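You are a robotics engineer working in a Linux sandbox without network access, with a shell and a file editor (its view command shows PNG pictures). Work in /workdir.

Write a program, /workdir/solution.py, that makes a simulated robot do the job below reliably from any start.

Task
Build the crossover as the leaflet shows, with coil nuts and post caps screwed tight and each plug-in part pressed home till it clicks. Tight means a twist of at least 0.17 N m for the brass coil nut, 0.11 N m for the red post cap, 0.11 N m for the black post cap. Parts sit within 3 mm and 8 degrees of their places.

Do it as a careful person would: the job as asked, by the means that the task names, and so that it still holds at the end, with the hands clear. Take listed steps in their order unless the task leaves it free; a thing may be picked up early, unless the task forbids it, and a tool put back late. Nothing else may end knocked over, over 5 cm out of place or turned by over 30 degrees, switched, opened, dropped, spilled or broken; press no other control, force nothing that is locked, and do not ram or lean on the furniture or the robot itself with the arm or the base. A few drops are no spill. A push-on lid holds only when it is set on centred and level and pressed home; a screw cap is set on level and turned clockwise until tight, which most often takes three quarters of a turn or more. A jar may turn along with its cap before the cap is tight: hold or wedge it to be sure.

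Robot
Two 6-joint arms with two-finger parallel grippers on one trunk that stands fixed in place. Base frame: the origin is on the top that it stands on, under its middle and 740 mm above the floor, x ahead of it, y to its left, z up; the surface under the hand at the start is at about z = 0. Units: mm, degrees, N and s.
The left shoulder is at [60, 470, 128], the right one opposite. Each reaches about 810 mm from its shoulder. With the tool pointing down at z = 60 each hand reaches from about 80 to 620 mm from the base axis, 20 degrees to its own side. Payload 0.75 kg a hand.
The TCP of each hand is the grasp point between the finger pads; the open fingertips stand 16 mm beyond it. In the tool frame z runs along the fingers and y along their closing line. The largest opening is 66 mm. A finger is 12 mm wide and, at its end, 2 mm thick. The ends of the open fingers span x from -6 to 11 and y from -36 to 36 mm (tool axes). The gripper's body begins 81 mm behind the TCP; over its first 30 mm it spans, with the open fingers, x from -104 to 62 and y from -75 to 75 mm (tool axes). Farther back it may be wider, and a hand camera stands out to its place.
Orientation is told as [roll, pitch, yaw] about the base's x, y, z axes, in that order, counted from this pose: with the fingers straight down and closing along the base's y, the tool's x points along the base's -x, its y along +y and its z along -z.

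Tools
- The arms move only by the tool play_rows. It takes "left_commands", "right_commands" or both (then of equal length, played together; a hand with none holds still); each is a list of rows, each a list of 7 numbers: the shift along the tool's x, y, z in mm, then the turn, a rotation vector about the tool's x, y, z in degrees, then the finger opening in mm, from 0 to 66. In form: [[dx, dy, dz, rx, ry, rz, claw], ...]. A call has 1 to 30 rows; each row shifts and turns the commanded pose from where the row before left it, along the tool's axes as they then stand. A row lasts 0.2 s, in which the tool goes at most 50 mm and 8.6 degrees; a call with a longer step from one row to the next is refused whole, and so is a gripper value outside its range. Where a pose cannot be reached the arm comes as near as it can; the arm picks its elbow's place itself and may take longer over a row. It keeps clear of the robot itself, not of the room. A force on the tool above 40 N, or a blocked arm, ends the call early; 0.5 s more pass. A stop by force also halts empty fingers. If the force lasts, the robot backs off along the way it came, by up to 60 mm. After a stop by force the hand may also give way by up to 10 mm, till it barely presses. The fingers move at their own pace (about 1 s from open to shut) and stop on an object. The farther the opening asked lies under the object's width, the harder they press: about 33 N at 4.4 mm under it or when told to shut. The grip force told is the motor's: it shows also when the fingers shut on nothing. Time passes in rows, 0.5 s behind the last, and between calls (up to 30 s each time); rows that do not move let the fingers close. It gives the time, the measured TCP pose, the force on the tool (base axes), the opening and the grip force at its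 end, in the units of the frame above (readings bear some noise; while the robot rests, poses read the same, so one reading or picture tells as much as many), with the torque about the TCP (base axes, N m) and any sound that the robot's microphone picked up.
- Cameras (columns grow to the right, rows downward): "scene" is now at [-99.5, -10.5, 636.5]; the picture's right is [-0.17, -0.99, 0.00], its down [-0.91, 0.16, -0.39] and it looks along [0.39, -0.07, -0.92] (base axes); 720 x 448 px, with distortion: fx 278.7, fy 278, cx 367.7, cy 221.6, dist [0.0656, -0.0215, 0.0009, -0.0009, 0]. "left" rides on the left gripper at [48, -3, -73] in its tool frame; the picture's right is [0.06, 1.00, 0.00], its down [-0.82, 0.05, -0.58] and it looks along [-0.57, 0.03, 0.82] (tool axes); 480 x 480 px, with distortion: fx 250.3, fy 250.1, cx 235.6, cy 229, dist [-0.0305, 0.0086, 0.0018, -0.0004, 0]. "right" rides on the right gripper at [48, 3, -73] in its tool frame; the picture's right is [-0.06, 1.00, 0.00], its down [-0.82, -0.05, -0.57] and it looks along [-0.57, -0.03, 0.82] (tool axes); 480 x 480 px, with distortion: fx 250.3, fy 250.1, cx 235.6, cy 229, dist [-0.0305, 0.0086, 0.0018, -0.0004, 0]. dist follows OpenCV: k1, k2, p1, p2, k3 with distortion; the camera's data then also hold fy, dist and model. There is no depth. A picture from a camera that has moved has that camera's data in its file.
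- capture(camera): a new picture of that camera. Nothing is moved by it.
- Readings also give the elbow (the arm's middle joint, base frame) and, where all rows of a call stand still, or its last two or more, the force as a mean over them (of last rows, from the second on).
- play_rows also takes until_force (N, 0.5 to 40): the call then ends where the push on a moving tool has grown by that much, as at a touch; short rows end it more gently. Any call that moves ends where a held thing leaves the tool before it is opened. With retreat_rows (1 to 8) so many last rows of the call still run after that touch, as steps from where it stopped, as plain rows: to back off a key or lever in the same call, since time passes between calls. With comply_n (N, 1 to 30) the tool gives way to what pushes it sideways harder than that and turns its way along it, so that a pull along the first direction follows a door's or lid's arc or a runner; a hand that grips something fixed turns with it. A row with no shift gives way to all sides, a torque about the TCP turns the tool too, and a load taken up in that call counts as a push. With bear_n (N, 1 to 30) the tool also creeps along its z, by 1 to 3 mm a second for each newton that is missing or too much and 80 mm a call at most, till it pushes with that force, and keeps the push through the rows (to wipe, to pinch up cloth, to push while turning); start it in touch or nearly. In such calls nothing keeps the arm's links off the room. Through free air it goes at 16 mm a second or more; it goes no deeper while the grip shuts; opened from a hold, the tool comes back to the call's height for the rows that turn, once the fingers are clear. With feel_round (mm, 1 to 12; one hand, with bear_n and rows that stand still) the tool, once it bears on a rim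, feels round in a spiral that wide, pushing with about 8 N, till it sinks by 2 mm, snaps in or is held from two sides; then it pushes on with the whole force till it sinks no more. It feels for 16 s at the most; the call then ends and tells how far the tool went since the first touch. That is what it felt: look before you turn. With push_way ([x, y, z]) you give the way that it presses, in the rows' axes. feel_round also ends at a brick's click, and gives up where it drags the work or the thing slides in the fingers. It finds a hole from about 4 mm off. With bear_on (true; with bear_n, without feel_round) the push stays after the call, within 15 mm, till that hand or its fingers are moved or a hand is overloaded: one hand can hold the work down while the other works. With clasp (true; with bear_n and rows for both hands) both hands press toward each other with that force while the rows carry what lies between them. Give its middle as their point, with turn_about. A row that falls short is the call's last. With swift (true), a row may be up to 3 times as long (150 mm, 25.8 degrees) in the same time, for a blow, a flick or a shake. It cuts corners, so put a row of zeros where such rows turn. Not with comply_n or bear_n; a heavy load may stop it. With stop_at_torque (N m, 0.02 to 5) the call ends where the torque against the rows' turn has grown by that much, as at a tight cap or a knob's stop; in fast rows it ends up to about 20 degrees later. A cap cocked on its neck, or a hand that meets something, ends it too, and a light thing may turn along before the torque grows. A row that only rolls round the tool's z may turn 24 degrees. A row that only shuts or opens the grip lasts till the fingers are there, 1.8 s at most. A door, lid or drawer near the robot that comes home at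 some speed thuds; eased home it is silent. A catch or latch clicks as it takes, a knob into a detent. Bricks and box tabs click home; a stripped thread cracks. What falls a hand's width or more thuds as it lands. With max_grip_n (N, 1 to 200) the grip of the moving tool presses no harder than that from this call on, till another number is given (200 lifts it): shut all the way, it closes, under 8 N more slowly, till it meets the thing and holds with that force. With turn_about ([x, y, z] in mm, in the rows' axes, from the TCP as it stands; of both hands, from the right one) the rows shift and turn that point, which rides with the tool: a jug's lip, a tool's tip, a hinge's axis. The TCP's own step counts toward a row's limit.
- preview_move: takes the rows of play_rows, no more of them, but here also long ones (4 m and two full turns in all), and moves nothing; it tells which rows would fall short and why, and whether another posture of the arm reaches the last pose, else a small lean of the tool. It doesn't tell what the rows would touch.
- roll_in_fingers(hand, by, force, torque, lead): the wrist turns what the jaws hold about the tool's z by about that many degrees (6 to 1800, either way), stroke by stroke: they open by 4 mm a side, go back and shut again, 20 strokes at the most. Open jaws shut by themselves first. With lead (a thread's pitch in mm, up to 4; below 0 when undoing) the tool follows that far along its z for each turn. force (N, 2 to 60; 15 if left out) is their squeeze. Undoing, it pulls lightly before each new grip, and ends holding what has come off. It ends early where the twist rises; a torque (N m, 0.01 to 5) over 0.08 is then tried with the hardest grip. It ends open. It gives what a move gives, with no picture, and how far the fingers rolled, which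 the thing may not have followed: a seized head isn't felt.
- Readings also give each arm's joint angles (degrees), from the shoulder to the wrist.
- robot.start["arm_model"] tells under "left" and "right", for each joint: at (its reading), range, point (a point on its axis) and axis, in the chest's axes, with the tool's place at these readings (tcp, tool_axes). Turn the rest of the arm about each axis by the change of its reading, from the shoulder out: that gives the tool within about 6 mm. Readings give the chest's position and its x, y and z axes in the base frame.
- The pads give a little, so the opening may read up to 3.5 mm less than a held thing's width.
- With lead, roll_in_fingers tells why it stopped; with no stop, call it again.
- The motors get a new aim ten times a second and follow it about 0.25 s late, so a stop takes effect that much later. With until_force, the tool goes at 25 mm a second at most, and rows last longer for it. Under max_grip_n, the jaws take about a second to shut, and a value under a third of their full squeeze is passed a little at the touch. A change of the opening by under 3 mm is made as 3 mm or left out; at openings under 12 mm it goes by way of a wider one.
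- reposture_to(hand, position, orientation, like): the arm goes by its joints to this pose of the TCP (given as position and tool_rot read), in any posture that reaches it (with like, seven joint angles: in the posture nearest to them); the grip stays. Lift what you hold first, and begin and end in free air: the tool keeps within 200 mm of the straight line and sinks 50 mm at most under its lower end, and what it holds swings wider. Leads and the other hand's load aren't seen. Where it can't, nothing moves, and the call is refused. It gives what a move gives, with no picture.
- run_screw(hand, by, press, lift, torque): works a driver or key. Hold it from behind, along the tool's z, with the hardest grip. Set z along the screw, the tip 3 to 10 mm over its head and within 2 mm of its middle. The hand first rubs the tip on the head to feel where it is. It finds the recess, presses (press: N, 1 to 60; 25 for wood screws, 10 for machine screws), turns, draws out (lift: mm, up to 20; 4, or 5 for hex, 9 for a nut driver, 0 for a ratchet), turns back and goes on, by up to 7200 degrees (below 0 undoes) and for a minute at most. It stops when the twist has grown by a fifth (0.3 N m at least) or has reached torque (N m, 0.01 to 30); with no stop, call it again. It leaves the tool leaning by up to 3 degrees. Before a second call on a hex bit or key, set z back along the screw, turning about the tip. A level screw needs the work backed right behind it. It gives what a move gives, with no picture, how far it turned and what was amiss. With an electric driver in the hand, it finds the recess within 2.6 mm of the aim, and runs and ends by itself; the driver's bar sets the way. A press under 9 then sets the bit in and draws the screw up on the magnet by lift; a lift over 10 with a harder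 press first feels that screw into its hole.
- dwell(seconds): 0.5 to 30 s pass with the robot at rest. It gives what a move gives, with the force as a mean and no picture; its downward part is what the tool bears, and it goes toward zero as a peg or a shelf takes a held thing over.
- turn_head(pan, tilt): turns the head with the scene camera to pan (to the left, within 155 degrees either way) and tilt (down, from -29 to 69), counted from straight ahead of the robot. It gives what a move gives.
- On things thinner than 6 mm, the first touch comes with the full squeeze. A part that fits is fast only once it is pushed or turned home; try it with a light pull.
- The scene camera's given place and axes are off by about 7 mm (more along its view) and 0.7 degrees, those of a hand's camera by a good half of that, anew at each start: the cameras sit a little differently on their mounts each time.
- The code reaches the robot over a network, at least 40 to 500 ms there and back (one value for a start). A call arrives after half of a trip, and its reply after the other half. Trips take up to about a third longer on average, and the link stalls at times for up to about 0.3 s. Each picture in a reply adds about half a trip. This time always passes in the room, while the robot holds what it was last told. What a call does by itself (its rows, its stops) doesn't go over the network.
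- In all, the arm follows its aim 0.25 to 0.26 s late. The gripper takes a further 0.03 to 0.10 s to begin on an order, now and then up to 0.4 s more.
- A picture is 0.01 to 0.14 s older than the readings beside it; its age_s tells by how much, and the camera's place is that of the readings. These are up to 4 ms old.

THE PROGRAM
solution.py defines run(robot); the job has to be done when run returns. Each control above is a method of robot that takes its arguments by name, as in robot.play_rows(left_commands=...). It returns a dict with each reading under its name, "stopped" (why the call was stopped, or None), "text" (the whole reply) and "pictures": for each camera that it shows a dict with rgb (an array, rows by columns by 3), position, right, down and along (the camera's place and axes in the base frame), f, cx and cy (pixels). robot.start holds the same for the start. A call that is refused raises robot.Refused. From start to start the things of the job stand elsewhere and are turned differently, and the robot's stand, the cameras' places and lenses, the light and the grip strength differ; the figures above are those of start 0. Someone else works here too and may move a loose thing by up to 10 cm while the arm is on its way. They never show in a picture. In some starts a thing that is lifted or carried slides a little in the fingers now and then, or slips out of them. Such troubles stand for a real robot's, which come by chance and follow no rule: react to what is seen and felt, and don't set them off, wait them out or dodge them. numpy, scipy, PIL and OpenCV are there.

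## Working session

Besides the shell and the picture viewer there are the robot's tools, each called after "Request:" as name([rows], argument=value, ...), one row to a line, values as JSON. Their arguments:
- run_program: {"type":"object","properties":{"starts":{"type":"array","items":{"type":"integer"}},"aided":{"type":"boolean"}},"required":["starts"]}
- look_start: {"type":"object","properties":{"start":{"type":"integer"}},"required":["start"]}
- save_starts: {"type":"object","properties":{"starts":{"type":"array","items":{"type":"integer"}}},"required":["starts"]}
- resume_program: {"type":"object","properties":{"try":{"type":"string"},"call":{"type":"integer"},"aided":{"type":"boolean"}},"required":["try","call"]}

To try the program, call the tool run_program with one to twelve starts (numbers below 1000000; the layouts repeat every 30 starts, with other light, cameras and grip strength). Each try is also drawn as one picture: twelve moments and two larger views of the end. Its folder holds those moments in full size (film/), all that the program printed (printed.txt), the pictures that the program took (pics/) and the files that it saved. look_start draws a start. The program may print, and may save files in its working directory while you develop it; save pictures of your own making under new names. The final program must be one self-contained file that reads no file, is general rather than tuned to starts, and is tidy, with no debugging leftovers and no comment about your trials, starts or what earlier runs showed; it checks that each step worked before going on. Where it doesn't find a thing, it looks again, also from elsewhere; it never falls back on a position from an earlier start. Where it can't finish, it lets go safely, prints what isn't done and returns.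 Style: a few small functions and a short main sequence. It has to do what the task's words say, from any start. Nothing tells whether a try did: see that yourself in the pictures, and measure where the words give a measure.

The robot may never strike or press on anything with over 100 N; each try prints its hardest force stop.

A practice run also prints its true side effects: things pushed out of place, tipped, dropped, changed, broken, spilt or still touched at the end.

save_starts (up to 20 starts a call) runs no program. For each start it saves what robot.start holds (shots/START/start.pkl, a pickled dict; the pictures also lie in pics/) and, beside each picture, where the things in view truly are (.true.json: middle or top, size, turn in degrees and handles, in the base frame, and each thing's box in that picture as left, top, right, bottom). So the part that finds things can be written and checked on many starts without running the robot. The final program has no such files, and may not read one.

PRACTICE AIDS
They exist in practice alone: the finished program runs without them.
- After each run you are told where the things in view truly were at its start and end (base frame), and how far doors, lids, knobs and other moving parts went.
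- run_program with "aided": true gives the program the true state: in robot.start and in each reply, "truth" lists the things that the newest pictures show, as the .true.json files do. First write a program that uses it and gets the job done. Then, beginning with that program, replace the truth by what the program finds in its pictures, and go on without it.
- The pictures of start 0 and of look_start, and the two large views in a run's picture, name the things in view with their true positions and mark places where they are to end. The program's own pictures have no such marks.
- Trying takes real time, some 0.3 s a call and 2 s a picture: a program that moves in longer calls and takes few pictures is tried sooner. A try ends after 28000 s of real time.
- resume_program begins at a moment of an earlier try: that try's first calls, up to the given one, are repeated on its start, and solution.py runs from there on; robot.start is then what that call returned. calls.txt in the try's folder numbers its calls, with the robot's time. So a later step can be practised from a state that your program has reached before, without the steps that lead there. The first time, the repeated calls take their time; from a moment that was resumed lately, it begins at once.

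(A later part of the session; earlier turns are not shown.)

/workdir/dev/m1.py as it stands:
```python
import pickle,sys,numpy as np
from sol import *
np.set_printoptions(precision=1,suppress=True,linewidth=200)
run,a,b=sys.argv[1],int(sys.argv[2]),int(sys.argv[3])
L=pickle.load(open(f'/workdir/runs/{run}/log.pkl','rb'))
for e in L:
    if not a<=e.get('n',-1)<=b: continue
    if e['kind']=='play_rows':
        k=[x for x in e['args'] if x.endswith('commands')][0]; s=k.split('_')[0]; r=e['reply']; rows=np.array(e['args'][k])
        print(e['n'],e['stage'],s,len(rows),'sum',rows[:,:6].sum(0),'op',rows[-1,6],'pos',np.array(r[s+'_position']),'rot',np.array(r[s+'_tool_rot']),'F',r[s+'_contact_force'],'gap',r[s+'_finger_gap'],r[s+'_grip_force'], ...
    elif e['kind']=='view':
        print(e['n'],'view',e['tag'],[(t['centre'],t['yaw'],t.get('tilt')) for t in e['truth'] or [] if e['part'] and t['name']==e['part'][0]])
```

Request:
run_program(starts=[130,145,134,150,151,152,156,157,159,168,170,171], aided=true)

```text
start 130: the program ran to its end; ended at 3151 s after 1374 calls; force stops 0; side effects: none; picture: runs/037_start130/film.png
truly, at the start (base frame, mm): large coil middle [367.0, 339.0, 18.0], turned -90.0 degrees; small coil middle [367.0, 251.0, 15.0], turned -90.0 degrees; brass coil nut middle [295.0, 337.0, 12.0], turned -90.0 degrees; brass coil nut middle [295.0, 257.0, 12.0], turned -90.0 degrees; blue plug-in capacitor middle [339.0, -288.0, 37.0], turned -93.0 degrees; red capacitor middle [215.0, -281.0, 32.0], turned -93.0 degrees; yellow capacitor middle [277.0, -285.0, 27.0], turned -93.0 degrees; white resistor middle [343.0, -208.0, 25.0], turned -93.0 degrees; green resistor middle [219.0, -201.0, 24.0], turned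 -93.0 degrees; orange fuse middle [281.0, -205.0, 27.0], turned -93.0 degrees; red post cap middle [235.0, 257.0, 15.0], turned -90.0 degrees; black post cap middle [235.0, 337.0, 15.0], turned -90.0 degrees; crossover leaflet middle [551.0, 108.0, 133.0], turned -91.0 degrees; blue parts tray middle [307.0, 297.0, 7.0], turned -90.0 degrees; crossover board middle [290.0, 25.0, 29.0], turned -90.0 degrees; grey parts tray middle [279.0, -245.0, 10.0], turned -93.0 degrees
truly, at the end (base frame, mm): large coil middle [325.0, 114.0, 35.0], turned -90.0 degrees; small coil middle [273.0, 50.0, 45.0], turned -5.0 degrees; brass coil nut middle [272.0, 50.0, 29.0], turned -63.0 degrees; brass coil nut middle [326.0, 113.0, 54.0], turned -105.0 degrees; blue plug-in capacitor middle [339.0, -288.0, 37.0], turned -93.0 degrees; red capacitor middle [215.0, -281.0, 32.0], turned -93.0 degrees; yellow capacitor middle [277.0, -285.0, 27.0], turned -93.0 degrees; white resistor middle [343.0, -208.0, 25.0], turned -93.0 degrees; green resistor middle [219.0, -201.0, 24.0], turned -93.0 degrees; orange fuse middle [281.0, -205.0, 27.0], turned -93.0 degrees; red post cap middle [235.0, 257.0, 15.0], turned -90.0 degrees; black post cap middle [235.0, 337.0, 15.0], turned -90.0 degrees; grey parts tray middle [279.0, -245.0, 10.0], turned -93.0 degrees; blue parts tray middle [307.0, 297.0, 7.0], turned -90.0 degrees; crossover board middle [290.0, 25.0, 29.0], turned -90.0 degrees; red grille cloth middle [386.0, 507.0, 21.0], its own corners [[403.0, 596.0, 1.0], [467.0, 500.0, 1.0], [287.0, 453.0, 1.0], [317.0, 501.0, 37.0]], 23% lying open

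start 145: the program ran to its end; ended at 969 s after 512 calls; force stops 0; side effects: none; picture: runs/037_start145/film.png
truly, at the start (base frame, mm): large coil middle [319.0, 341.0, 18.0], turned -86.0 degrees; small coil middle [325.0, 253.0, 15.0], turned -86.0 degrees; brass coil nut middle [248.0, 334.0, 12.0], turned -86.0 degrees; brass coil nut middle [253.0, 254.0, 12.0], turned -86.0 degrees; blue plug-in capacitor middle [281.0, -275.0, 37.0], turned -90.0 degrees; red capacitor middle [157.0, -274.0, 32.0], turned -90.0 degrees; yellow capacitor middle [219.0, -275.0, 27.0], turned -90.0 degrees; white resistor middle [281.0, -195.0, 25.0], turned -90.0 degrees; green resistor middle [157.0, -194.0, 24.0], turned -90.0 degrees; orange fuse middle [219.0, -195.0, 27.0], turned -90.0 degrees; red post cap middle [193.0, 250.0, 15.0], turned -86.0 degrees; black post cap middle [188.0, 330.0, 15.0], turned -86.0 degrees; blue parts tray middle [262.0, 295.0, 7.0], turned -86.0 degrees; crossover board middle [240.0, 25.0, 29.0], turned -90.0 degrees; crossover leaflet middle [511.0, 28.0, 133.0], turned -90.0 degrees; grey parts tray middle [219.0, -235.0, 10.0], turned -90.0 degrees
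truly, at the end (base frame, mm): large coil middle [319.0, 341.0, 18.0], turned -86.0 degrees; small coil middle [325.0, 253.0, 15.0], turned -86.0 degrees; brass coil nut middle [248.0, 334.0, 12.0], turned -86.0 degrees; brass coil nut middle [253.0, 254.0, 12.0], turned -86.0 degrees; blue plug-in capacitor middle [292.0, 48.0, 40.0], turned 90.0 degrees; red capacitor middle [157.0, -275.0, 32.0], turned -90.0 degrees; yellow capacitor middle [219.0, -275.0, 27.0], turned -90.0 degrees; white resistor middle [240.0, -4.0, 28.0], turned -90.0 degrees; green resistor middle [158.0, -195.0, 24.0], turned -90.0 degrees; orange fuse middle [220.0, -195.0, 27.0], turned -90.0 degrees; red post cap middle [188.0, 131.0, 40.0], turned -159.0 degrees; black post cap middle [188.0, 330.0, 15.0], turned -86.0 degrees; crossover board middle [240.0, 26.0, 29.0], turned -90.0 degrees; blue parts tray middle [262.0, 295.0, 7.0], turned -86.0 degrees; grey parts tray middle [219.0, -235.0, 10.0], turned -90.0 degrees; red grille cloth middle [336.0, 507.0, 21.0], its own corners [[353.0, 596.0, 1.0], [417.0, 500.0, 1.0], [237.0, 453.0, 1.0], [267.0, 501.0, 37.0]], 23% lying open

start 134: the program ran to its end; ended at 1146 s after 639 calls; force stops 0; side effects: none; picture: runs/037_start134/film.png
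truly, at the start (base frame, mm): large coil middle [398.0, 290.0, 18.0], turned -84.0 degrees; small coil middle [407.0, 202.0, 15.0], turned -84.0 degrees; brass coil nut middle [327.0, 280.0, 12.0], turned -84.0 degrees; brass coil nut middle [335.0, 201.0, 12.0], turned -84.0 degrees; blue plug-in capacitor middle [403.0, -346.0, 37.0], turned -94.0 degrees; red capacitor middle [279.0, -339.0, 32.0], turned -94.0 degrees; yellow capacitor middle [341.0, -343.0, 27.0], turned -94.0 degrees; white resistor middle [408.0, -267.0, 25.0], turned -94.0 degrees; green resistor middle [285.0, -259.0, 24.0], turned -94.0 degrees; orange fuse middle [346.0, -263.0, 27.0], turned -94.0 degrees; red post cap middle [276.0, 194.0, 15.0], turned -84.0 degrees; black post cap middle [267.0, 274.0, 15.0], turned -84.0 degrees; crossover board middle [340.0, -25.0, 29.0], turned -90.0 degrees; blue parts tray middle [343.0, 242.0, 7.0], turned -84.0 degrees; grey parts tray middle [344.0, -303.0, 10.0], turned -94.0 degrees; crossover leaflet middle [602.0, -56.0, 133.0], turned -89.0 degrees
truly, at the end (base frame, mm): large coil middle [398.0, 290.0, 18.0], turned -84.0 degrees; small coil middle [373.0, -117.0, 32.0], turned -85.0 degrees; brass coil nut middle [374.0, -116.0, 48.0], turned 115.0 degrees; brass coil nut middle [335.0, 201.0, 12.0], turned -84.0 degrees; blue plug-in capacitor middle [403.0, -346.0, 37.0], turned -94.0 degrees; red capacitor middle [390.0, -57.0, 35.0], turned 89.0 degrees; yellow capacitor middle [341.0, -343.0, 27.0], turned -94.0 degrees; white resistor middle [408.0, -267.0, 25.0], turned -94.0 degrees; green resistor middle [285.0, -259.0, 24.0], turned -94.0 degrees; orange fuse middle [286.0, -116.0, 30.0], turned -91.0 degrees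; red post cap middle [276.0, 194.0, 15.0], turned -84.0 degrees; black post cap middle [267.0, 274.0, 15.0], turned -84.0 degrees; crossover board middle [339.0, -26.0, 29.0], turned -91.0 degrees; blue parts tray middle [343.0, 242.0, 7.0], turned -84.0 degrees; grey parts tray middle [344.0, -303.0, 10.0], turned -94.0 degrees; red grille cloth middle [436.0, 457.0, 21.0], its own corners [[453.0, 546.0, 1.0], [517.0, 450.0, 1.0], [337.0, 403.0, 1.0], [367.0, 451.0, 37.0]], 23% lying open

start 150: the program ran to its end; ended at 1091 s after 619 calls; force stops 0; side effects: none; picture: runs/037_start150/film.png
truly, at the start (base frame, mm): large coil middle [359.0, 321.0, 18.0], turned -93.0 degrees; small coil middle [355.0, 234.0, 15.0], turned -93.0 degrees; brass coil nut middle [287.0, 323.0, 12.0], turned -93.0 degrees; brass coil nut middle [283.0, 243.0, 12.0], turned -93.0 degrees; blue plug-in capacitor middle [338.0, -288.0, 37.0], turned -86.0 degrees; red capacitor middle [214.0, -296.0, 32.0], turned -86.0 degrees; yellow capacitor middle [276.0, -292.0, 27.0], turned -86.0 degrees; white resistor middle [333.0, -208.0, 25.0], turned -86.0 degrees; green resistor middle [209.0, -216.0, 24.0], turned -86.0 degrees; orange fuse middle [271.0, -212.0, 27.0], turned -86.0 degrees; red post cap middle [223.0, 246.0, 15.0], turned -93.0 degrees; black post cap middle [227.0, 326.0, 15.0], turned -93.0 degrees; crossover board middle [290.0, 25.0, 29.0], turned -90.0 degrees; grey parts tray middle [274.0, -252.0, 10.0], turned -86.0 degrees; blue parts tray middle [297.0, 283.0, 7.0], turned -93.0 degrees; crossover leaflet middle [554.0, 10.0, 133.0], turned -89.0 degrees
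truly, at the end (base frame, mm): large coil middle [324.0, 114.0, 35.0], turned -95.0 degrees; small coil middle [325.0, -65.0, 32.0], turned -101.0 degrees; brass coil nut middle [325.0, 114.0, 54.0], turned -113.0 degrees; brass coil nut middle [325.0, -64.0, 48.0], turned -114.0 degrees; blue plug-in capacitor middle [341.0, 48.0, 40.0], turned -90.0 degrees; red capacitor middle [341.0, -4.0, 35.0], turned -90.0 degrees; yellow capacitor middle [289.0, 48.0, 30.0], turned -90.0 degrees; white resistor middle [289.0, -4.0, 28.0], turned -90.0 degrees; green resistor middle [237.0, -3.0, 27.0], turned -90.0 degrees; orange fuse middle [237.0, -64.0, 30.0], turned -90.0 degrees; red post cap middle [237.0, 131.0, 40.0], turned -93.0 degrees; black post cap middle [237.0, 74.0, 40.0], turned -93.0 degrees; grey parts tray middle [274.0, -252.0, 10.0], turned -86.0 degrees; blue parts tray middle [297.0, 283.0, 7.0], turned -93.0 degrees; red grille cloth middle [386.0, 507.0, 21.0], its own corners [[403.0, 596.0, 1.0], [467.0, 499.0, 1.0], [287.0, 453.0, 1.0], [318.0, 501.0, 37.0]], 23% lying open; crossover board middle [289.0, 26.0, 29.0], turned -90.0 degrees

start 151: the program ran to its end; ended at 4018 s after 1389 calls; force stops 11, the hardest at 48 N; side effects: none; picture: runs/037_start151/film.png
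truly, at the start (base frame, mm): large coil middle [364.0, 341.0, 18.0], turned -89.0 degrees; small coil middle [367.0, 253.0, 15.0], turned -89.0 degrees; brass coil nut middle [293.0, 337.0, 12.0], turned -89.0 degrees; brass coil nut middle [294.0, 257.0, 12.0], turned -89.0 degrees; blue plug-in capacitor middle [348.0, -268.0, 37.0], turned -79.0 degrees; red capacitor middle [226.0, -292.0, 32.0], turned -79.0 degrees; yellow capacitor middle [287.0, -280.0, 27.0], turned -79.0 degrees; white resistor middle [333.0, -190.0, 25.0], turned -79.0 degrees; green resistor middle [211.0, -214.0, 24.0], turned -79.0 degrees; orange fuse middle [272.0, -202.0, 27.0], turned -79.0 degrees; red post cap middle [234.0, 255.0, 15.0], turned -89.0 degrees; black post cap middle [233.0, 335.0, 15.0], turned -89.0 degrees; grey parts tray middle [280.0, -241.0, 10.0], turned -79.0 degrees; crossover board middle [290.0, 25.0, 29.0], turned -90.0 degrees; crossover leaflet middle [551.0, 27.0, 133.0], turned -90.0 degrees; blue parts tray middle [305.0, 297.0, 7.0], turned -89.0 degrees
truly, at the end (base frame, mm): large coil middle [327.0, 112.0, 35.0], turned -90.0 degrees; small coil middle [325.0, -66.0, 32.0], turned -88.0 degrees; brass coil nut middle [304.0, 329.0, 12.0], turned -86.0 degrees; brass coil nut middle [307.0, 251.0, 12.0], turned -90.0 degrees; blue plug-in capacitor middle [348.0, -268.0, 37.0], turned -79.0 degrees; red capacitor middle [226.0, -292.0, 32.0], turned -79.0 degrees; yellow capacitor middle [287.0, -280.0, 27.0], turned -79.0 degrees; white resistor middle [333.0, -190.0, 25.0], turned -79.0 degrees; green resistor middle [211.0, -214.0, 24.0], turned -79.0 degrees; orange fuse middle [272.0, -202.0, 27.0], turned -79.0 degrees; red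 post cap middle [247.0, 251.0, 15.0], turned -90.0 degrees; black post cap middle [246.0, 331.0, 15.0], turned -90.0 degrees; blue parts tray middle [319.0, 292.0, 7.0], turned -90.0 degrees; grey parts tray middle [280.0, -241.0, 10.0], turned -79.0 degrees; red grille cloth middle [386.0, 507.0, 21.0], its own corners [[403.0, 596.0, 1.0], [467.0, 499.0, 1.0], [287.0, 453.0, 1.0], [318.0, 501.0, 37.0]], 23% lying open; crossover board middle [290.0, 25.0, 29.0], turned -90.0 degrees

start 152: the program ran to its end; ended at 1024 s after 584 calls; force stops 0; side effects: none; picture: runs/037_start152/film.png
truly, at the start (base frame, mm): large coil middle [358.0, 321.0, 18.0], turned -93.0 degrees; small coil middle [353.0, 233.0, 15.0], turned -93.0 degrees; brass coil nut middle [286.0, 323.0, 12.0], turned -93.0 degrees; brass coil nut middle [281.0, 243.0, 12.0], turned -93.0 degrees; blue plug-in capacitor middle [355.0, -275.0, 37.0], turned -81.0 degrees; red capacitor middle [232.0, -293.0, 32.0], turned -81.0 degrees; yellow capacitor middle [293.0, -284.0, 27.0], turned -81.0 degrees; white resistor middle [343.0, -195.0, 25.0], turned -81.0 degrees; green resistor middle [220.0, -214.0, 24.0], turned -81.0 degrees; orange fuse middle [281.0, -205.0, 27.0], turned -81.0 degrees; red post cap middle [221.0, 247.0, 15.0], turned -93.0 degrees; black post cap middle [226.0, 327.0, 15.0], turned -93.0 degrees; crossover board middle [290.0, 25.0, 29.0], turned -90.0 degrees; grey parts tray middle [287.0, -244.0, 10.0], turned -81.0 degrees; blue parts tray middle [296.0, 282.0, 7.0], turned -93.0 degrees; crossover leaflet middle [545.0, -8.0, 133.0], turned -87.0 degrees
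truly, at the end (base frame, mm): large coil middle [322.0, 114.0, 35.0], turned -94.0 degrees; small coil middle [323.0, -65.0, 32.0], turned -94.0 degrees; brass coil nut middle [323.0, -64.0, 48.0], turned -112.0 degrees; brass coil nut middle [323.0, 114.0, 54.0], turned -114.0 degrees; blue plug-in capacitor middle [339.0, 48.0, 40.0], turned -90.0 degrees; red capacitor middle [339.0, -4.0, 35.0], turned -90.0 degrees; yellow capacitor middle [287.0, 48.0, 30.0], turned -90.0 degrees; white resistor middle [287.0, -5.0, 28.0], turned -90.0 degrees; green resistor middle [235.0, -5.0, 27.0], turned -90.0 degrees; orange fuse middle [235.0, -65.0, 30.0], turned -90.0 degrees; red post cap middle [235.0, 131.0, 40.0], turned -93.0 degrees; black post cap middle [235.0, 74.0, 40.0], turned -94.0 degrees; blue parts tray middle [296.0, 282.0, 7.0], turned -93.0 degrees; grey parts tray middle [287.0, -244.0, 10.0], turned -81.0 degrees; red grille cloth middle [386.0, 507.0, 21.0], its own corners [[403.0, 596.0, 1.0], [467.0, 500.0, 1.0], [287.0, 453.0, 1.0], [317.0, 501.0, 37.0]], 23% lying open; crossover board middle [287.0, 26.0, 29.0], turned -90.0 degrees

start 156: the program ran to its end; ended at 1505 s after 706 calls; force stops 0; side effects: none; picture: runs/037_start156/film.png
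truly, at the start (base frame, mm): large coil middle [356.0, 328.0, 18.0], turned -92.0 degrees; small coil middle [353.0, 240.0, 15.0], turned -92.0 degrees; brass coil nut middle [284.0, 329.0, 12.0], turned -92.0 degrees; brass coil nut middle [281.0, 249.0, 12.0], turned -92.0 degrees; blue plug-in capacitor middle [345.0, -275.0, 37.0], turned -86.0 degrees; red capacitor middle [221.0, -283.0, 32.0], turned -86.0 degrees; yellow capacitor middle [283.0, -279.0, 27.0], turned -86.0 degrees; white resistor middle [340.0, -195.0, 25.0], turned -86.0 degrees; green resistor middle [216.0, -203.0, 24.0], turned -86.0 degrees; orange fuse middle [278.0, -199.0, 27.0], turned -86.0 degrees; red post cap middle [221.0, 251.0, 15.0], turned -92.0 degrees; black post cap middle [224.0, 331.0, 15.0], turned -92.0 degrees; blue parts tray middle [294.0, 288.0, 7.0], turned -92.0 degrees; grey parts tray middle [280.0, -239.0, 10.0], turned -86.0 degrees; crossover board middle [290.0, 25.0, 29.0], turned -90.0 degrees; crossover leaflet middle [545.0, 4.0, 133.0], turned -91.0 degrees
truly, at the end (base frame, mm): large coil middle [323.0, 115.0, 35.0], turned -92.0 degrees; small coil middle [324.0, -64.0, 32.0], turned -92.0 degrees; brass coil nut middle [325.0, -64.0, 48.0], turned -94.0 degrees; brass coil nut middle [324.0, 114.0, 54.0], turned -111.0 degrees; blue plug-in capacitor middle [340.0, 48.0, 40.0], turned -90.0 degrees; red capacitor middle [341.0, -4.0, 35.0], turned -90.0 degrees; yellow capacitor middle [288.0, 48.0, 30.0], turned -90.0 degrees; white resistor middle [289.0, -4.0, 28.0], turned -90.0 degrees; green resistor middle [237.0, -5.0, 27.0], turned -90.0 degrees; orange fuse middle [237.0, -64.0, 30.0], turned -90.0 degrees; red post cap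 middle [236.0, 131.0, 40.0], turned -92.0 degrees; black post cap middle [236.0, 74.0, 40.0], turned -92.0 degrees; blue parts tray middle [294.0, 288.0, 7.0], turned -92.0 degrees; grey parts tray middle [281.0, -239.0, 10.0], turned -86.0 degrees; red grille cloth middle [386.0, 507.0, 21.0], its own corners [[403.0, 596.0, 1.0], [467.0, 499.0, 1.0], [287.0, 453.0, 1.0], [318.0, 501.0, 37.0]], 23% lying open; crossover board middle [288.0, 26.0, 29.0], turned -90.0 degrees

start 157: the program ran to its end; ended at 1416 s after 824 calls; force stops 3, the hardest at 42 N; side effects: none; picture: runs/037_start157/film.png
truly, at the start (base frame, mm): large coil middle [355.0, 323.0, 18.0], turned -91.0 degrees; small coil middle [353.0, 235.0, 15.0], turned -91.0 degrees; brass coil nut middle [283.0, 323.0, 12.0], turned -91.0 degrees; brass coil nut middle [281.0, 243.0, 12.0], turned -91.0 degrees; blue plug-in capacitor middle [347.0, -279.0, 37.0], turned -88.0 degrees; red capacitor middle [223.0, -283.0, 32.0], turned -88.0 degrees; yellow capacitor middle [285.0, -281.0, 27.0], turned -88.0 degrees; white resistor middle [344.0, -199.0, 25.0], turned -88.0 degrees; green resistor middle [220.0, -203.0, 24.0], turned -88.0 degrees; orange fuse middle [282.0, -201.0, 27.0], turned -88.0 degrees; red post cap middle [221.0, 244.0, 15.0], turned -91.0 degrees; black post cap middle [223.0, 324.0, 15.0], turned -91.0 degrees; crossover board middle [290.0, 25.0, 29.0], turned -90.0 degrees; grey parts tray middle [284.0, -241.0, 10.0], turned -88.0 degrees; blue parts tray middle [294.0, 282.0, 7.0], turned -91.0 degrees; crossover leaflet middle [561.0, 50.0, 133.0], turned -89.0 degrees
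truly, at the end (base frame, mm): large coil middle [325.0, 114.0, 35.0], turned -92.0 degrees; small coil middle [325.0, -65.0, 32.0], turned -93.0 degrees; brass coil nut middle [325.0, 113.0, 54.0], turned -110.0 degrees; brass coil nut middle [325.0, -65.0, 48.0], turned -33.0 degrees; blue plug-in capacitor middle [341.0, 47.0, 40.0], turned -90.0 degrees; red capacitor middle [341.0, -5.0, 35.0], turned -90.0 degrees; yellow capacitor middle [289.0, 47.0, 30.0], turned -90.0 degrees; white resistor middle [289.0, -5.0, 28.0], turned -90.0 degrees; green resistor middle [237.0, -5.0, 27.0], turned -90.0 degrees; orange fuse middle [237.0, -65.0, 30.0], turned -90.0 degrees; red post cap middle [237.0, 130.0, 40.0], turned -91.0 degrees; black post cap middle [237.0, 73.0, 40.0], turned -92.0 degrees; blue parts tray middle [298.0, 277.0, 7.0], turned -91.0 degrees; grey parts tray middle [284.0, -241.0, 10.0], turned -88.0 degrees; red grille cloth middle [386.0, 507.0, 21.0], its own corners [[403.0, 596.0, 1.0], [467.0, 500.0, 1.0], [287.0, 453.0, 1.0], [317.0, 501.0, 37.0]], 23% lying open; crossover board middle [289.0, 25.0, 29.0], turned -90.0 degrees

start 159: the program ran to its end; ended at 1050 s after 567 calls; force stops 0; side effects: none; picture: runs/037_start159/film.png
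truly, at the start (base frame, mm): large coil middle [419.0, 323.0, 18.0], turned -96.0 degrees; small coil middle [411.0, 235.0, 15.0], turned -96.0 degrees; brass coil nut middle [347.0, 328.0, 12.0], turned -96.0 degrees; brass coil nut middle [340.0, 248.0, 12.0], turned -96.0 degrees; blue plug-in capacitor middle [390.0, -271.0, 37.0], turned -86.0 degrees; red capacitor middle [266.0, -280.0, 32.0], turned -86.0 degrees; yellow capacitor middle [328.0, -276.0, 27.0], turned -86.0 degrees; white resistor middle [384.0, -192.0, 25.0], turned -86.0 degrees; green resistor middle [260.0, -201.0, 24.0], turned -86.0 degrees; orange fuse middle [322.0, -196.0, 27.0], turned -86.0 degrees; red post cap middle [280.0, 254.0, 15.0], turned -96.0 degrees; black post cap middle [288.0, 333.0, 15.0], turned -96.0 degrees; grey parts tray middle [325.0, -236.0, 10.0], turned -86.0 degrees; crossover board middle [340.0, 25.0, 29.0], turned -90.0 degrees; blue parts tray middle [355.0, 287.0, 7.0], turned -96.0 degrees; crossover leaflet middle [597.0, 55.0, 133.0], turned -93.0 degrees
truly, at the end (base frame, mm): large coil middle [374.0, 114.0, 35.0], turned -95.0 degrees; small coil middle [374.0, -65.0, 32.0], turned -96.0 degrees; brass coil nut middle [374.0, 113.0, 54.0], turned -113.0 degrees; brass coil nut middle [375.0, -65.0, 48.0], turned -113.0 degrees; blue plug-in capacitor middle [390.0, 47.0, 40.0], turned -90.0 degrees; red capacitor middle [391.0, -5.0, 36.0], turned -90.0 degrees; yellow capacitor middle [338.0, 47.0, 30.0], turned -90.0 degrees; white resistor middle [339.0, -5.0, 28.0], turned -90.0 degrees; green resistor middle [287.0, -5.0, 27.0], turned -90.0 degrees; orange fuse middle [287.0, -65.0, 30.0], turned -90.0 degrees; red post cap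 middle [286.0, 130.0, 40.0], turned -96.0 degrees; black post cap middle [286.0, 73.0, 40.0], turned -96.0 degrees; grey parts tray middle [326.0, -235.0, 10.0], turned -86.0 degrees; blue parts tray middle [355.0, 287.0, 7.0], turned -96.0 degrees; red grille cloth middle [436.0, 507.0, 21.0], its own corners [[453.0, 596.0, 1.0], [517.0, 499.0, 1.0], [337.0, 453.0, 1.0], [368.0, 501.0, 37.0]], 23% lying open; crossover board middle [338.0, 25.0, 29.0], turned -90.0 degrees

start 168: the program ran to its end; ended at 1114 s after 647 calls; force stops 0; side effects: none; picture: runs/037_start168/film.png
truly, at the start (base frame, mm): large coil middle [417.0, 313.0, 18.0], turned -96.0 degrees; small coil middle [407.0, 226.0, 15.0], turned -96.0 degrees; brass coil nut middle [345.0, 319.0, 12.0], turned -96.0 degrees; brass coil nut middle [336.0, 240.0, 12.0], turned -96.0 degrees; blue plug-in capacitor middle [405.0, -286.0, 37.0], turned -95.0 degrees; red capacitor middle [281.0, -274.0, 32.0], turned -95.0 degrees; yellow capacitor middle [343.0, -280.0, 27.0], turned -95.0 degrees; white resistor middle [412.0, -206.0, 25.0], turned -95.0 degrees; green resistor middle [289.0, -195.0, 24.0], turned -95.0 degrees; orange fuse middle [350.0, -200.0, 27.0], turned -95.0 degrees; red post cap middle [277.0, 247.0, 15.0], turned -96.0 degrees; black post cap middle [286.0, 326.0, 15.0], turned -96.0 degrees; blue parts tray middle [353.0, 278.0, 7.0], turned -96.0 degrees; crossover board middle [340.0, 25.0, 29.0], turned -90.0 degrees; grey parts tray middle [347.0, -240.0, 10.0], turned -95.0 degrees; crossover leaflet middle [609.0, 13.0, 133.0], turned -92.0 degrees
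truly, at the end (base frame, mm): large coil middle [371.0, 113.0, 35.0], turned -95.0 degrees; small coil middle [374.0, -63.0, 32.0], turned -97.0 degrees; brass coil nut middle [371.0, 114.0, 54.0], turned -114.0 degrees; brass coil nut middle [374.0, -64.0, 48.0], turned -124.0 degrees; blue plug-in capacitor middle [388.0, 48.0, 40.0], turned -89.0 degrees; red capacitor middle [389.0, -4.0, 35.0], turned -89.0 degrees; yellow capacitor middle [336.0, 47.0, 30.0], turned -89.0 degrees; white resistor middle [337.0, -5.0, 28.0], turned -89.0 degrees; green resistor middle [285.0, -5.0, 27.0], turned -89.0 degrees; orange fuse middle [286.0, -65.0, 30.0], turned -89.0 degrees; red post cap middle [283.0, 130.0, 40.0], turned -127.0 degrees; black post cap middle [284.0, 73.0, 40.0], turned -119.0 degrees; blue parts tray middle [353.0, 278.0, 7.0], turned -96.0 degrees; grey parts tray middle [345.0, -241.0, 10.0], turned -95.0 degrees; red grille cloth middle [436.0, 507.0, 21.0], its own corners [[453.0, 596.0, 1.0], [517.0, 500.0, 1.0], [337.0, 453.0, 1.0], [367.0, 501.0, 37.0]], 23% lying open; crossover board middle [336.0, 26.0, 29.0], turned -89.0 degrees

start 170: the program ran to its end; ended at 1039 s after 622 calls; force stops 0; side effects: none; picture: runs/037_start170/film.png
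truly, at the start (base frame, mm): large coil middle [402.0, 277.0, 18.0], turned -93.0 degrees; small coil middle [397.0, 189.0, 15.0], turned -93.0 degrees; brass coil nut middle [330.0, 279.0, 12.0], turned -93.0 degrees; brass coil nut middle [326.0, 199.0, 12.0], turned -93.0 degrees; blue plug-in capacitor middle [417.0, -315.0, 37.0], turned -84.0 degrees; red capacitor middle [293.0, -329.0, 32.0], turned -84.0 degrees; yellow capacitor middle [355.0, -322.0, 27.0], turned -84.0 degrees; white resistor middle [408.0, -236.0, 25.0], turned -84.0 degrees; green resistor middle [285.0, -249.0, 24.0], turned -84.0 degrees; orange fuse middle [347.0, -242.0, 27.0], turned -84.0 degrees; red post cap middle [266.0, 203.0, 15.0], turned -93.0 degrees; black post cap middle [270.0, 282.0, 15.0], turned -93.0 degrees; blue parts tray middle [340.0, 239.0, 7.0], turned -93.0 degrees; crossover board middle [340.0, -25.0, 29.0], turned -90.0 degrees; grey parts tray middle [351.0, -282.0, 10.0], turned -84.0 degrees; crossover leaflet middle [607.0, -5.0, 133.0], turned -90.0 degrees
truly, at the end (base frame, mm): large coil middle [375.0, 63.0, 35.0], turned -93.0 degrees; small coil middle [374.0, -116.0, 32.0], turned -94.0 degrees; brass coil nut middle [374.0, -115.0, 48.0], turned -116.0 degrees; red capacitor middle [391.0, -56.0, 35.0], turned -90.0 degrees; yellow capacitor middle [339.0, -3.0, 30.0], turned -90.0 degrees; white resistor middle [339.0, -55.0, 28.0], turned -90.0 degrees; green resistor middle [287.0, -55.0, 27.0], turned -90.0 degrees; orange fuse middle [286.0, -115.0, 30.0], turned -90.0 degrees; red post cap middle [288.0, 80.0, 40.0], turned -94.0 degrees; black post cap middle [287.0, 23.0, 40.0], turned -91.0 degrees; grey parts tray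 middle [352.0, -281.0, 10.0], turned -84.0 degrees; blue parts tray middle [340.0, 238.0, 7.0], turned -93.0 degrees; red grille cloth middle [436.0, 457.0, 21.0], its own corners [[453.0, 546.0, 1.0], [517.0, 449.0, 1.0], [337.0, 403.0, 1.0], [368.0, 451.0, 37.0]], 23% lying open; crossover board middle [339.0, -25.0, 29.0], turned -90.0 degrees

start 171: the program ran to its end; ended at 926 s after 549 calls; force stops 0; side effects: none; picture: runs/037_start171/film.png
truly, at the start (base frame, mm): large coil middle [408.0, 293.0, 18.0], turned -90.0 degrees; small coil middle [409.0, 205.0, 15.0], turned -90.0 degrees; brass coil nut middle [336.0, 290.0, 12.0], turned -90.0 degrees; brass coil nut middle [337.0, 210.0, 12.0], turned -90.0 degrees; blue plug-in capacitor middle [393.0, -319.0, 37.0], turned -89.0 degrees; red capacitor middle [269.0, -322.0, 32.0], turned -89.0 degrees; yellow capacitor middle [331.0, -321.0, 27.0], turned -89.0 degrees; white resistor middle [391.0, -239.0, 25.0], turned -89.0 degrees; green resistor middle [267.0, -242.0, 24.0], turned -89.0 degrees; orange fuse middle [329.0, -241.0, 27.0], turned -89.0 degrees; red post cap middle [277.0, 210.0, 15.0], turned -90.0 degrees; black post cap middle [276.0, 290.0, 15.0], turned -90.0 degrees; grey parts tray middle [330.0, -281.0, 10.0], turned -89.0 degrees; blue parts tray middle [349.0, 251.0, 7.0], turned -90.0 degrees; crossover board middle [340.0, -25.0, 29.0], turned -90.0 degrees; crossover leaflet middle [597.0, 40.0, 133.0], turned -95.0 degrees
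truly, at the end (base frame, mm): large coil middle [373.0, 65.0, 35.0], turned -90.0 degrees; small coil middle [375.0, -114.0, 32.0], turned -89.0 degrees; brass coil nut middle [373.0, 65.0, 54.0], turned -121.0 degrees; brass coil nut middle [375.0, -113.0, 48.0], turned -107.0 degrees; blue plug-in capacitor middle [390.0, -1.0, 40.0], turned -89.0 degrees; red capacitor middle [390.0, -53.0, 35.0], turned -89.0 degrees; yellow capacitor middle [338.0, -2.0, 30.0], turned -89.0 degrees; white resistor middle [338.0, -54.0, 28.0], turned -89.0 degrees; green resistor middle [286.0, -54.0, 27.0], turned -89.0 degrees; orange fuse middle [287.0, -114.0, 30.0], turned -89.0 degrees; red post cap middle [285.0, 81.0, 40.0], turned -89.0 degrees; black post cap middle [285.0, 24.0, 40.0], turned -90.0 degrees; grey parts tray middle [331.0, -280.0, 10.0], turned -89.0 degrees; blue parts tray middle [349.0, 251.0, 7.0], turned -90.0 degrees; red grille cloth middle [436.0, 457.0, 21.0], its own corners [[453.0, 546.0, 1.0], [517.0, 449.0, 1.0], [337.0, 403.0, 1.0], [368.0, 451.0, 37.0]], 23% lying open; crossover board middle [338.0, -24.0, 29.0], turned -89.0 degrees
```

```bash
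cd /workdir; for s in 151 157 156 150 152 159 168 170 171; do echo "=== $s"; grep -E "went wrong|Stopped|!!|Traceback|Error|TROUBLE|candidate|fallen|hand_over|lay_aside|\*\*|built|^board" runs/037_start$s/printed.txt | grep -v "torque grew\|heard: snap" | cut -c1-190 | head -24; done
```

```text
=== 151
board [290.21  27.91  22.6 ] [array([-0.  , -0.96,  0.72,  0.19, -1.29, -1.68]), array([-0.  ,  0.03, -0.1 ,  2.28, -1.16,  3.16])]
[42]      ** close_in ['stopped in row 4 (left hand): the force on the tool passed its limit at 42 N (the readings are from after the stop); the commanded pose is now the measured one']
A step went wrong: stopped in row 4 (left hand): the force on the tool passed its limit at 42 N (the readings are from after the stop); the commanded pose is now the measured one.
        merit [0.53 0.53]        candidate [362.05 338.07   8.  ] off truth [ -4.16  -4.84 -10.  ] tilt 0 centre err [-8.06  0.74  1.14] tilt 0
        merit [0.34 0.34]        candidate [368.05 252.07   8.  ] off truth [  1.84 -90.84 -10.  ] tilt 0
        merit [0.24 0.29]        candidate [ 274.05 -199.93   44.  ] off truth [ -92.16 -542.84   26.  ] tilt 0
        merit [0.19 0.33]        candidate [ 290.05 -277.93   32.  ] off truth [ -76.16 -620.84   14.  ] tilt 0
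        merit [0.21 0.31]        candidate [ 314.05 -277.93   20.  ] off truth [ -52.16 -620.84    2.  ] tilt 0
        merit [0.2  0.31]        candidate [ 232.05 -285.93   32.  ] off truth [-134.16 -628.84   14.  ] tilt 0
        merit [0.2  0.34]        candidate [ 262.05 -257.93   56.  ] off truth [-104.16 -600.84   38.  ] tilt 0
        merit [0.]        candidate [ 344.05 -225.93    8.  ] off truth [ -22.16 -568.84  -10.  ] tilt 0
        merit [0.06 0.27]        candidate [240.05 136.07  20.  ] off truth [-126.16 -206.84    2.  ] tilt 0
        merit [0.26 0.34]        candidate [294.05 340.07   8.  ] off truth [-72.16  -2.84 -10.  ] tilt 0
[257]      ** close_in ['stopped in row 5 (left hand): the force on the tool passed its limit at 42 N (the readings are from after the stop); the commanded pose is now the measured one']
A step went wrong: stopped in row 5 (left hand): the force on the tool passed its limit at 42 N (the readings are from after the stop); the commanded pose is now the measured one.
        merit [0.47 0.47]        candidate [298.21 338.29   8.  ] off truth [-0.   -0.61 -4.  ] tilt 0
        merit [0.47 0.47]        candidate [300.21 258.29   8.  ] off truth [ 1.   -0.61 -4.  ] tilt 0
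        merit [0.42 0.43]        candidate [ 290.21 -281.71   44.  ] off truth [  -9.   -540.61   32.  ] tilt 0
        merit [0.27 0.27]        candidate [ 234.21 -187.71   20.  ] off truth [ -65.   -446.61    8.  ] tilt 0
        merit [0.31 0.31]        candidate [ 298.21 -177.71   20.  ] off truth [  -1.   -436.61    8.  ] tilt 0
        merit [0.3  0.31]        candidate [ 356.21 -235.71   20.  ] off truth [  57.   -494.61    8.  ] tilt 0
        merit [0.44 0.44]        candidate [240.21 134.29  20.  ] off truth [ -59.   -124.61    8.  ] tilt 0
        merit [0.3 0.3]        candidate [ 334.21 -287.71   20.  ] off truth [  35.   -546.61    8.  ] tilt 0
        merit [0.39 0.39]        candidate [ 274.21 -201.71   56.  ] off truth [ -25.   -460.61   44.  ] tilt 0
=== 157
board [281.26  33.98  22.6 ] [array([ 0.  ,  0.27, -0.12, -5.2 , -2.79, -1.25]), array([ 0.  ,  0.  , -0.09, -1.87,  0.95,  3.64])]
[201]      ** travel ['stopped in row 8 (left hand): the held thing left the tool; the commanded pose is now the measured one']
A step went wrong: stopped in row 8 (left hand): the held thing left the tool; the commanded pose is now the measured one.
        merit [0.76 0.76]        candidate [272.76 218.34   8.  ] off truth [-0.5   1.36 -4.  ] tilt 0 centre err [-0.66 -1.2  -1.96] tilt 0
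[267]      ** close_in ['stopped in row 4 (left hand): the force on the tool passed its limit at 42 N (the readings are from after the stop); the commanded pose is now the measured one']
A step went wrong: stopped in row 4 (left hand): the force on the tool passed its limit at 42 N (the readings are from after the stop); the commanded pose is now the measured one.
      !! MOVED red post cap [221.0, 243.0, 15.0] -> [223.0, 241.0, 15.0] yaw -91.0 -91.0 tilt 0 []
        merit [0.75 0.75]        candidate [274.89 216.38   8.  ] off truth [ 0.63  1.39 -4.  ] tilt 0 centre err [-0.28 -1.12 -1.85] tilt 0
[332]      ** close_in ['stopped in row 4 (left hand): the force on the tool passed its limit at 40 N (the readings are from after the stop); the commanded pose is now the measured one']
A step went wrong: stopped in row 4 (left hand): the force on the tool passed its limit at 40 N (the readings are from after the stop); the commanded pose is now the measured one.
        merit [0.76 0.76]        candidate [274.82 214.33  20.  ] off truth [-0.44  1.34  8.  ] tilt 0 centre err [-0.24 -0.72 -1.76] tilt 0
[398]      ** close_in ['stopped in row 5 (left hand): the force on the tool passed its limit at 40 N (the readings are from after the stop); the commanded pose is now the measured one']
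A step went wrong: stopped in row 5 (left hand): the force on the tool passed its limit at 40 N (the readings are from after the stop); the commanded pose is now the measured one.
        merit [0.76 0.76]        candidate [276.58 214.42   8.  ] off truth [-0.68  2.44 -4.  ] tilt 0 centre err [-0.68 -0.95 -1.83] tilt 0
The crossover is built.
=== 156
board [295.92  19.05  22.6 ] [array([-0.  ,  0.02, -0.06,  3.06,  0.81,  3.85]), array([ 0.  ,  0.19, -0.04, -0.74,  2.23, -0.73])]
A step went wrong: the brass coil nut is no longer where it was.
        merit [0.7 0.7]        candidate [285.74 243.18  20.  ] off truth [-1.18  0.13  8.  ] tilt 0 centre err [-0.21 -0.49 -1.55] tilt 0
The crossover is built.
=== 150
board [286.59  19.22  22.6 ] [array([ 0.  ,  0.04,  0.1 , -0.64,  0.47, -0.43]), array([ 0.  ,  0.1 ,  0.03, -5.75, -0.41,  1.48])]
[40]      ** travel ['stopped in row 7 (left hand): the held thing left the tool; the commanded pose is now the measured one']
A step went wrong: stopped in row 7 (left hand): the held thing left the tool; the commanded pose is now the measured one.
      !! MOVED large coil [359.0, 321.0, 18.0] -> [361.0, 328.0, 18.0] yaw -93.0 -97.0 tilt 0 []
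        merit [0.83 0.83]        candidate [358.82 319.39   8.  ] off truth [  1.23  -2.83 -10.  ] tilt 0 centre err [1.17 0.2  0.28] tilt 0
      !! MOVED green resistor [237.0, -3.0, 33.0] -> [237.0, -3.0, 27.0] yaw -90.0 -90.0 tilt 0 ['search']
The crossover is built.
=== 152
board [283.67  31.89  22.6 ] [array([ 0.  ,  0.06, -0.04, -2.27, -1.14, -1.77]), array([-0.  ,  0.06, -0.  ,  2.23,  0.12, -0.31])]
      !! MOVED green resistor [235.0, -4.0, 38.0] -> [235.0, -5.0, 27.0] yaw -90.0 -90.0 tilt 0 ['search']
The crossover is built.
=== 159
board [337.1   15.95  22.6 ] [array([-0.  ,  0.11,  0.11,  0.32,  1.47, -0.49]), array([ 0.  ,  0.15, -0.16, -0.5 ,  2.28, -0.86])]
The crossover is built.
=== 168
board [355.04  33.14  22.6 ] [array([-0.  , -0.13, -0.24,  4.34, -0.11, -1.21]), array([ 0.  ,  0.01, -0.05, -0.69, -2.39,  0.14])]
The crossover is built.
=== 170
board [336.69 -13.04  22.6 ] [array([ 0.  , -0.1 , -0.22, -0.64, -1.12, -0.29]), array([ 0.  ,  0.23,  0.01, -3.37,  0.81, -0.44])]
The crossover is built.
=== 171
board [335.14 -21.03  22.6 ] [array([ 0.  ,  0.08,  0.22, -2.43, -1.83, -1.68]), array([ 0.  ,  0.05,  0.05, -2.96, -1.34, -0.37])]
The crossover is built.
```

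```bash
cd /workdir/dev; sed -n '1,/went wrong/p' ../runs/037_start151/printed.txt | cut -c1-200; python3 m1.py 037_start151 28 43 | cut -c1-200; python3 m1.py 037_start157 255 268 | cut -c1-200; grep -h "calibrate" ../runs/03[1567]_start*/printed.txt | awk '{print $NF}' | tr '\n' ' '
```

```text
[16]    calibrate l -> 1.4
[29]    calibrate r -> 0.3
board [290.21  27.91  22.6 ] [array([-0.  , -0.96,  0.72,  0.19, -1.29, -1.68]), array([-0.  ,  0.03, -0.1 ,  2.28, -1.16,  3.16])]
MARK L1coil 29 t=60
[31]          search whole 0.83 err [-1.2 -1.3 -2.9] tilt 0
[31]     search large coil/L1 -> l [363.  342.6   0.    0.    0.    0.4]
[33]          refit whole 0.85 err [ 0.1 -2.2 -4.4] tilt 0
[35]          refit whole 0.84 err [ 0.4 -2.3 -3.6] tilt 0
[42]      ** close_in ['stopped in row 4 (left hand): the force on the tool passed its limit at 42 N (the readings are from after the stop); the commanded pose is now the measured one']
A step went wrong: stopped in row 4 (left hand): the force on the tool passed its limit at 42 N (the readings are from after the stop); the commanded pose is now the measured one.
28 view  []
29  right 15 sum [ 112.3 -197.4   -2.3  -11.8  -28.4   44. ] op 66.0 pos [ 268.9 -297.9  171.5] rot [0.1 0.2 0.1] F [0.8, 0.3, -0.2] gap 66.0 0.1 t 60.2 
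30 search/travel left 8 sum [-14.8  -4.5  33.3  -2.   11.3  -1.1] op 66.0 pos [280.9 296.4 137.5] rot [ 1.6 11.3  1. ] F [-1.7, 0.7, -1.2] gap 66.0 0.0 t 63.3 
31 view search [([364.0, 341.0, 18.0], -89.0, 0)]
32 pick/grasp/travel left 11 sum [-93.9  42.1  53.4   0.6  -9.9  -0.6] op 66.0 pos [366.6 340.9  70.8] rot [0.7 1.7 1.5] F [-0.8, -0.7, 0.7] gap 66.0 0.0 t 67.2 
33 view pick/grasp/close_in/refit [([364.0, 341.0, 18.0], -89.0, 0)]
34 pick/grasp/close_in left 7 sum [-2.9 -0.5 25.  -0.3 -0.4  0.2] op 66.0 pos [369.  341.8  44.1] rot [1.1 1.5 1.3] F [-0.9, 1.1, -1.2] gap 66.0 0.0 t 70.2 
35 view pick/grasp/close_in/refit [([364.0, 341.0, 18.0], -89.0, 0)]
36 pick/grasp/close_in left 7 sum [-1.  -0.6 27.3 -0.  -0.2  0. ] op 66.0 pos [368.3 341.9  21.1] rot [1.2 1.2 1.4] F [-4.8, 1.3, 12.2] gap 66.0 0.1 t 73.3 
37 pick/grasp/close_in left 5 sum [-0.  -0.5  1.6  0.1 -0.   0.1] op 66.0 pos [368.5 341.9  21.2] rot [1.1 1.1 1.4] F [-6.2, 2.3, 12.2] gap 66.0 0.0 t 75.3 
38 pick/grasp/close_in left 5 sum [ 0.1 -0.5  1.7  0.   0.   0.1] op 66.0 pos [368.6 341.9  21.1] rot [1.2 1.  1.4] F [-5.9, 4.4, 14.1] gap 66.0 0.0 t 77.2 
39 pick/grasp/close_in left 4 sum [ 0.3 -0.5  1.6  0.1  0.1  0.1] op 66.0 pos [368.8 341.7  21.1] rot [1.  1.  1.4] F [-6.9, 2.7, 18.4] gap 66.0 0.0 t 78.9 
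40 pick/grasp/close_in left 4 sum [ 0.4 -0.4  1.6 -0.   0.1  0.1] op 66.0 pos [369.1 341.6  21.1] rot [1.  0.9 1.4] F [-7.6, 4.4, 22.1] gap 66.0 0.5 t 80.7 
41 pick/grasp/close_in left 4 sum [ 0.6 -0.3  1.6 -0.   0.1  0.1] op 66.0 pos [369.4 341.4  21. ] rot [1.  0.8 1.5] F [-8.7, 5.2, 26.6] gap 66.0 0.3 t 82.4 
42 pick/grasp/close_in left 4 sum [ 0.8 -0.2  1.6 -0.   0.2  0.1] op 66.0 pos [369.9 341.3  21.2] rot [1.1 0.5 1.6] F [0.0, 0.5, 8.1] gap 66.0 0.0 t 84.1 
43 free_hands/withdraw/let_go left 1 sum [ 0. -0. -0.  0.  0.  0.] op 66.0 pos [369.9 341.3  21.3] rot [1.1 0.5 1.6] F [1.2, -0.1, 3.4] gap 66.0 0.1 t 85.2 
255 hunt/examine/travel left 14 sum [  1.2 -56.1   4.2  -0.6   0.6 -60. ] op 66.0 pos [243.6 257.4 103.3] rot [ -4.9   2.4 -44.5] F [-0.6, 0.2, -0.6] gap 65.7 0.1 t 421.5 
256 view hunt/examine [([325.0, 114.0, 54.0], -110.0, 0), ([282.0, 208.0, 12.0], -100.0, 0)]
257 hunt/examine/travel left 14 sum [ -0.4 -49.    3.9  -0.3   0.9 -59.7] op 66.0 pos [225.4 207.9 101.3] rot [ 0.8  5.6 15.3] F [-0.1, 1.0, -0.3] gap 65.7 0.1 t 425.0 
258 view hunt/examine [([325.0, 114.0, 54.0], -110.0, 0), ([282.0, 208.0, 12.0], -100.0, 0)]
259 pick/grasp/travel left 9 sum [-56.6  -7.   14.4   0.9  -0.1   6.8] op 43.0 pos [280.7 212.3  80.8] rot [-1.   5.5  8.7] F [1.0, -0.3, -0.6] gap 42.6 0.1 t 434.8 
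260 view pick/grasp/close_in/refit [([325.0, 114.0, 54.0], -110.0, 0), ([282.0, 208.0, 12.0], -100.0, 0)]
261 pick/grasp/close_in left 8 sum [-5.   3.4 39.5 -0.3 -0.2 -0.4] op 43.0 pos [279.7 216.8  40.9] rot [-0.6  5.7  8.6] F [-1.0, 0.2, -0.5] gap 42.6 0.1 t 437.1 
262 view pick/grasp/close_in/refit [([325.0, 114.0, 54.0], -110.0, 0), ([282.0, 208.0, 12.0], -100.0, 0)]
263 pick/grasp/close_in left 6 sum [-2.1 -0.4 14.9 -0.1 -0.1 -0.2] op 43.0 pos [280.6 216.2  31.6] rot [-1.   5.2  8.5] F [-5.3, 5.6, 16.2] gap 41.7 0.0 t 439.0 
264 pick/grasp/close_in left 5 sum [-0.8 -0.4  3.5 -0.2 -0.  -0.5] op 43.0 pos [280.9 215.7  31.6] rot [-0.8  5.   8.6] F [-7.9, 9.3, 16.4] gap 41.3 0.0 t 440.5 
265 pick/grasp/close_in left 5 sum [-0.6 -0.1  3.4 -0.1  0.1 -0.4] op 43.0 pos [281.1 215.2  31.6] rot [-0.9  4.9  8.9] F [-9.8, 12.4, 25.0] gap 41.0 0.0 t 442.1 
266 pick/grasp/close_in left 5 sum [-0.5  0.2  3.5 -0.2  0.2 -0.2] op 43.0 pos [281.8 214.3  31.6] rot [-1.1  5.   9. ] F [-11.4, 12.4, 28.3] gap 41.0 0.0 t 443.7 
267 pick/grasp/close_in left 5 sum [-0.2  0.9  3.4 -0.3  0.1 -0.2] op 43.0 pos [282.2 214.6  31.6] rot [-1.1  4.8  8.9] F [-1.1, 3.2, 9.2] gap 42.0 0.0 t 444.9 
268 free_hands/withdraw/let_go left 1 sum [ 0.  0. -0. -0. -0. -0.] op 43.0 pos [282.3 214.7  31.7] rot [-1.1  4.8  8.9] F [-0.5, 2.8, 5.8] gap 42.2 0.1 t 445.7 
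0.4 0.4 0.4 0.5 0.3 0.3 0.5 0.5 0.5 0.5 0.4 0.5 0.3 0.7 0.2 0.5 0.6 0.4 0.4 0.5 0.4 0.4 0.4 0.4 0.3 0.7 0.2 0.6 0.6 0.4 0.4 0.4 0.4 0.3 0.4 0.5 0.3 0.7 0.4 0.4 0.4 0.4 0.3 0.5 1.4 0.3 0.4 0.4 0.4 0.5 0.5 0.4 0.4 0.6 0.6 0.5 0.4 0.5 0.5 0.5 
```

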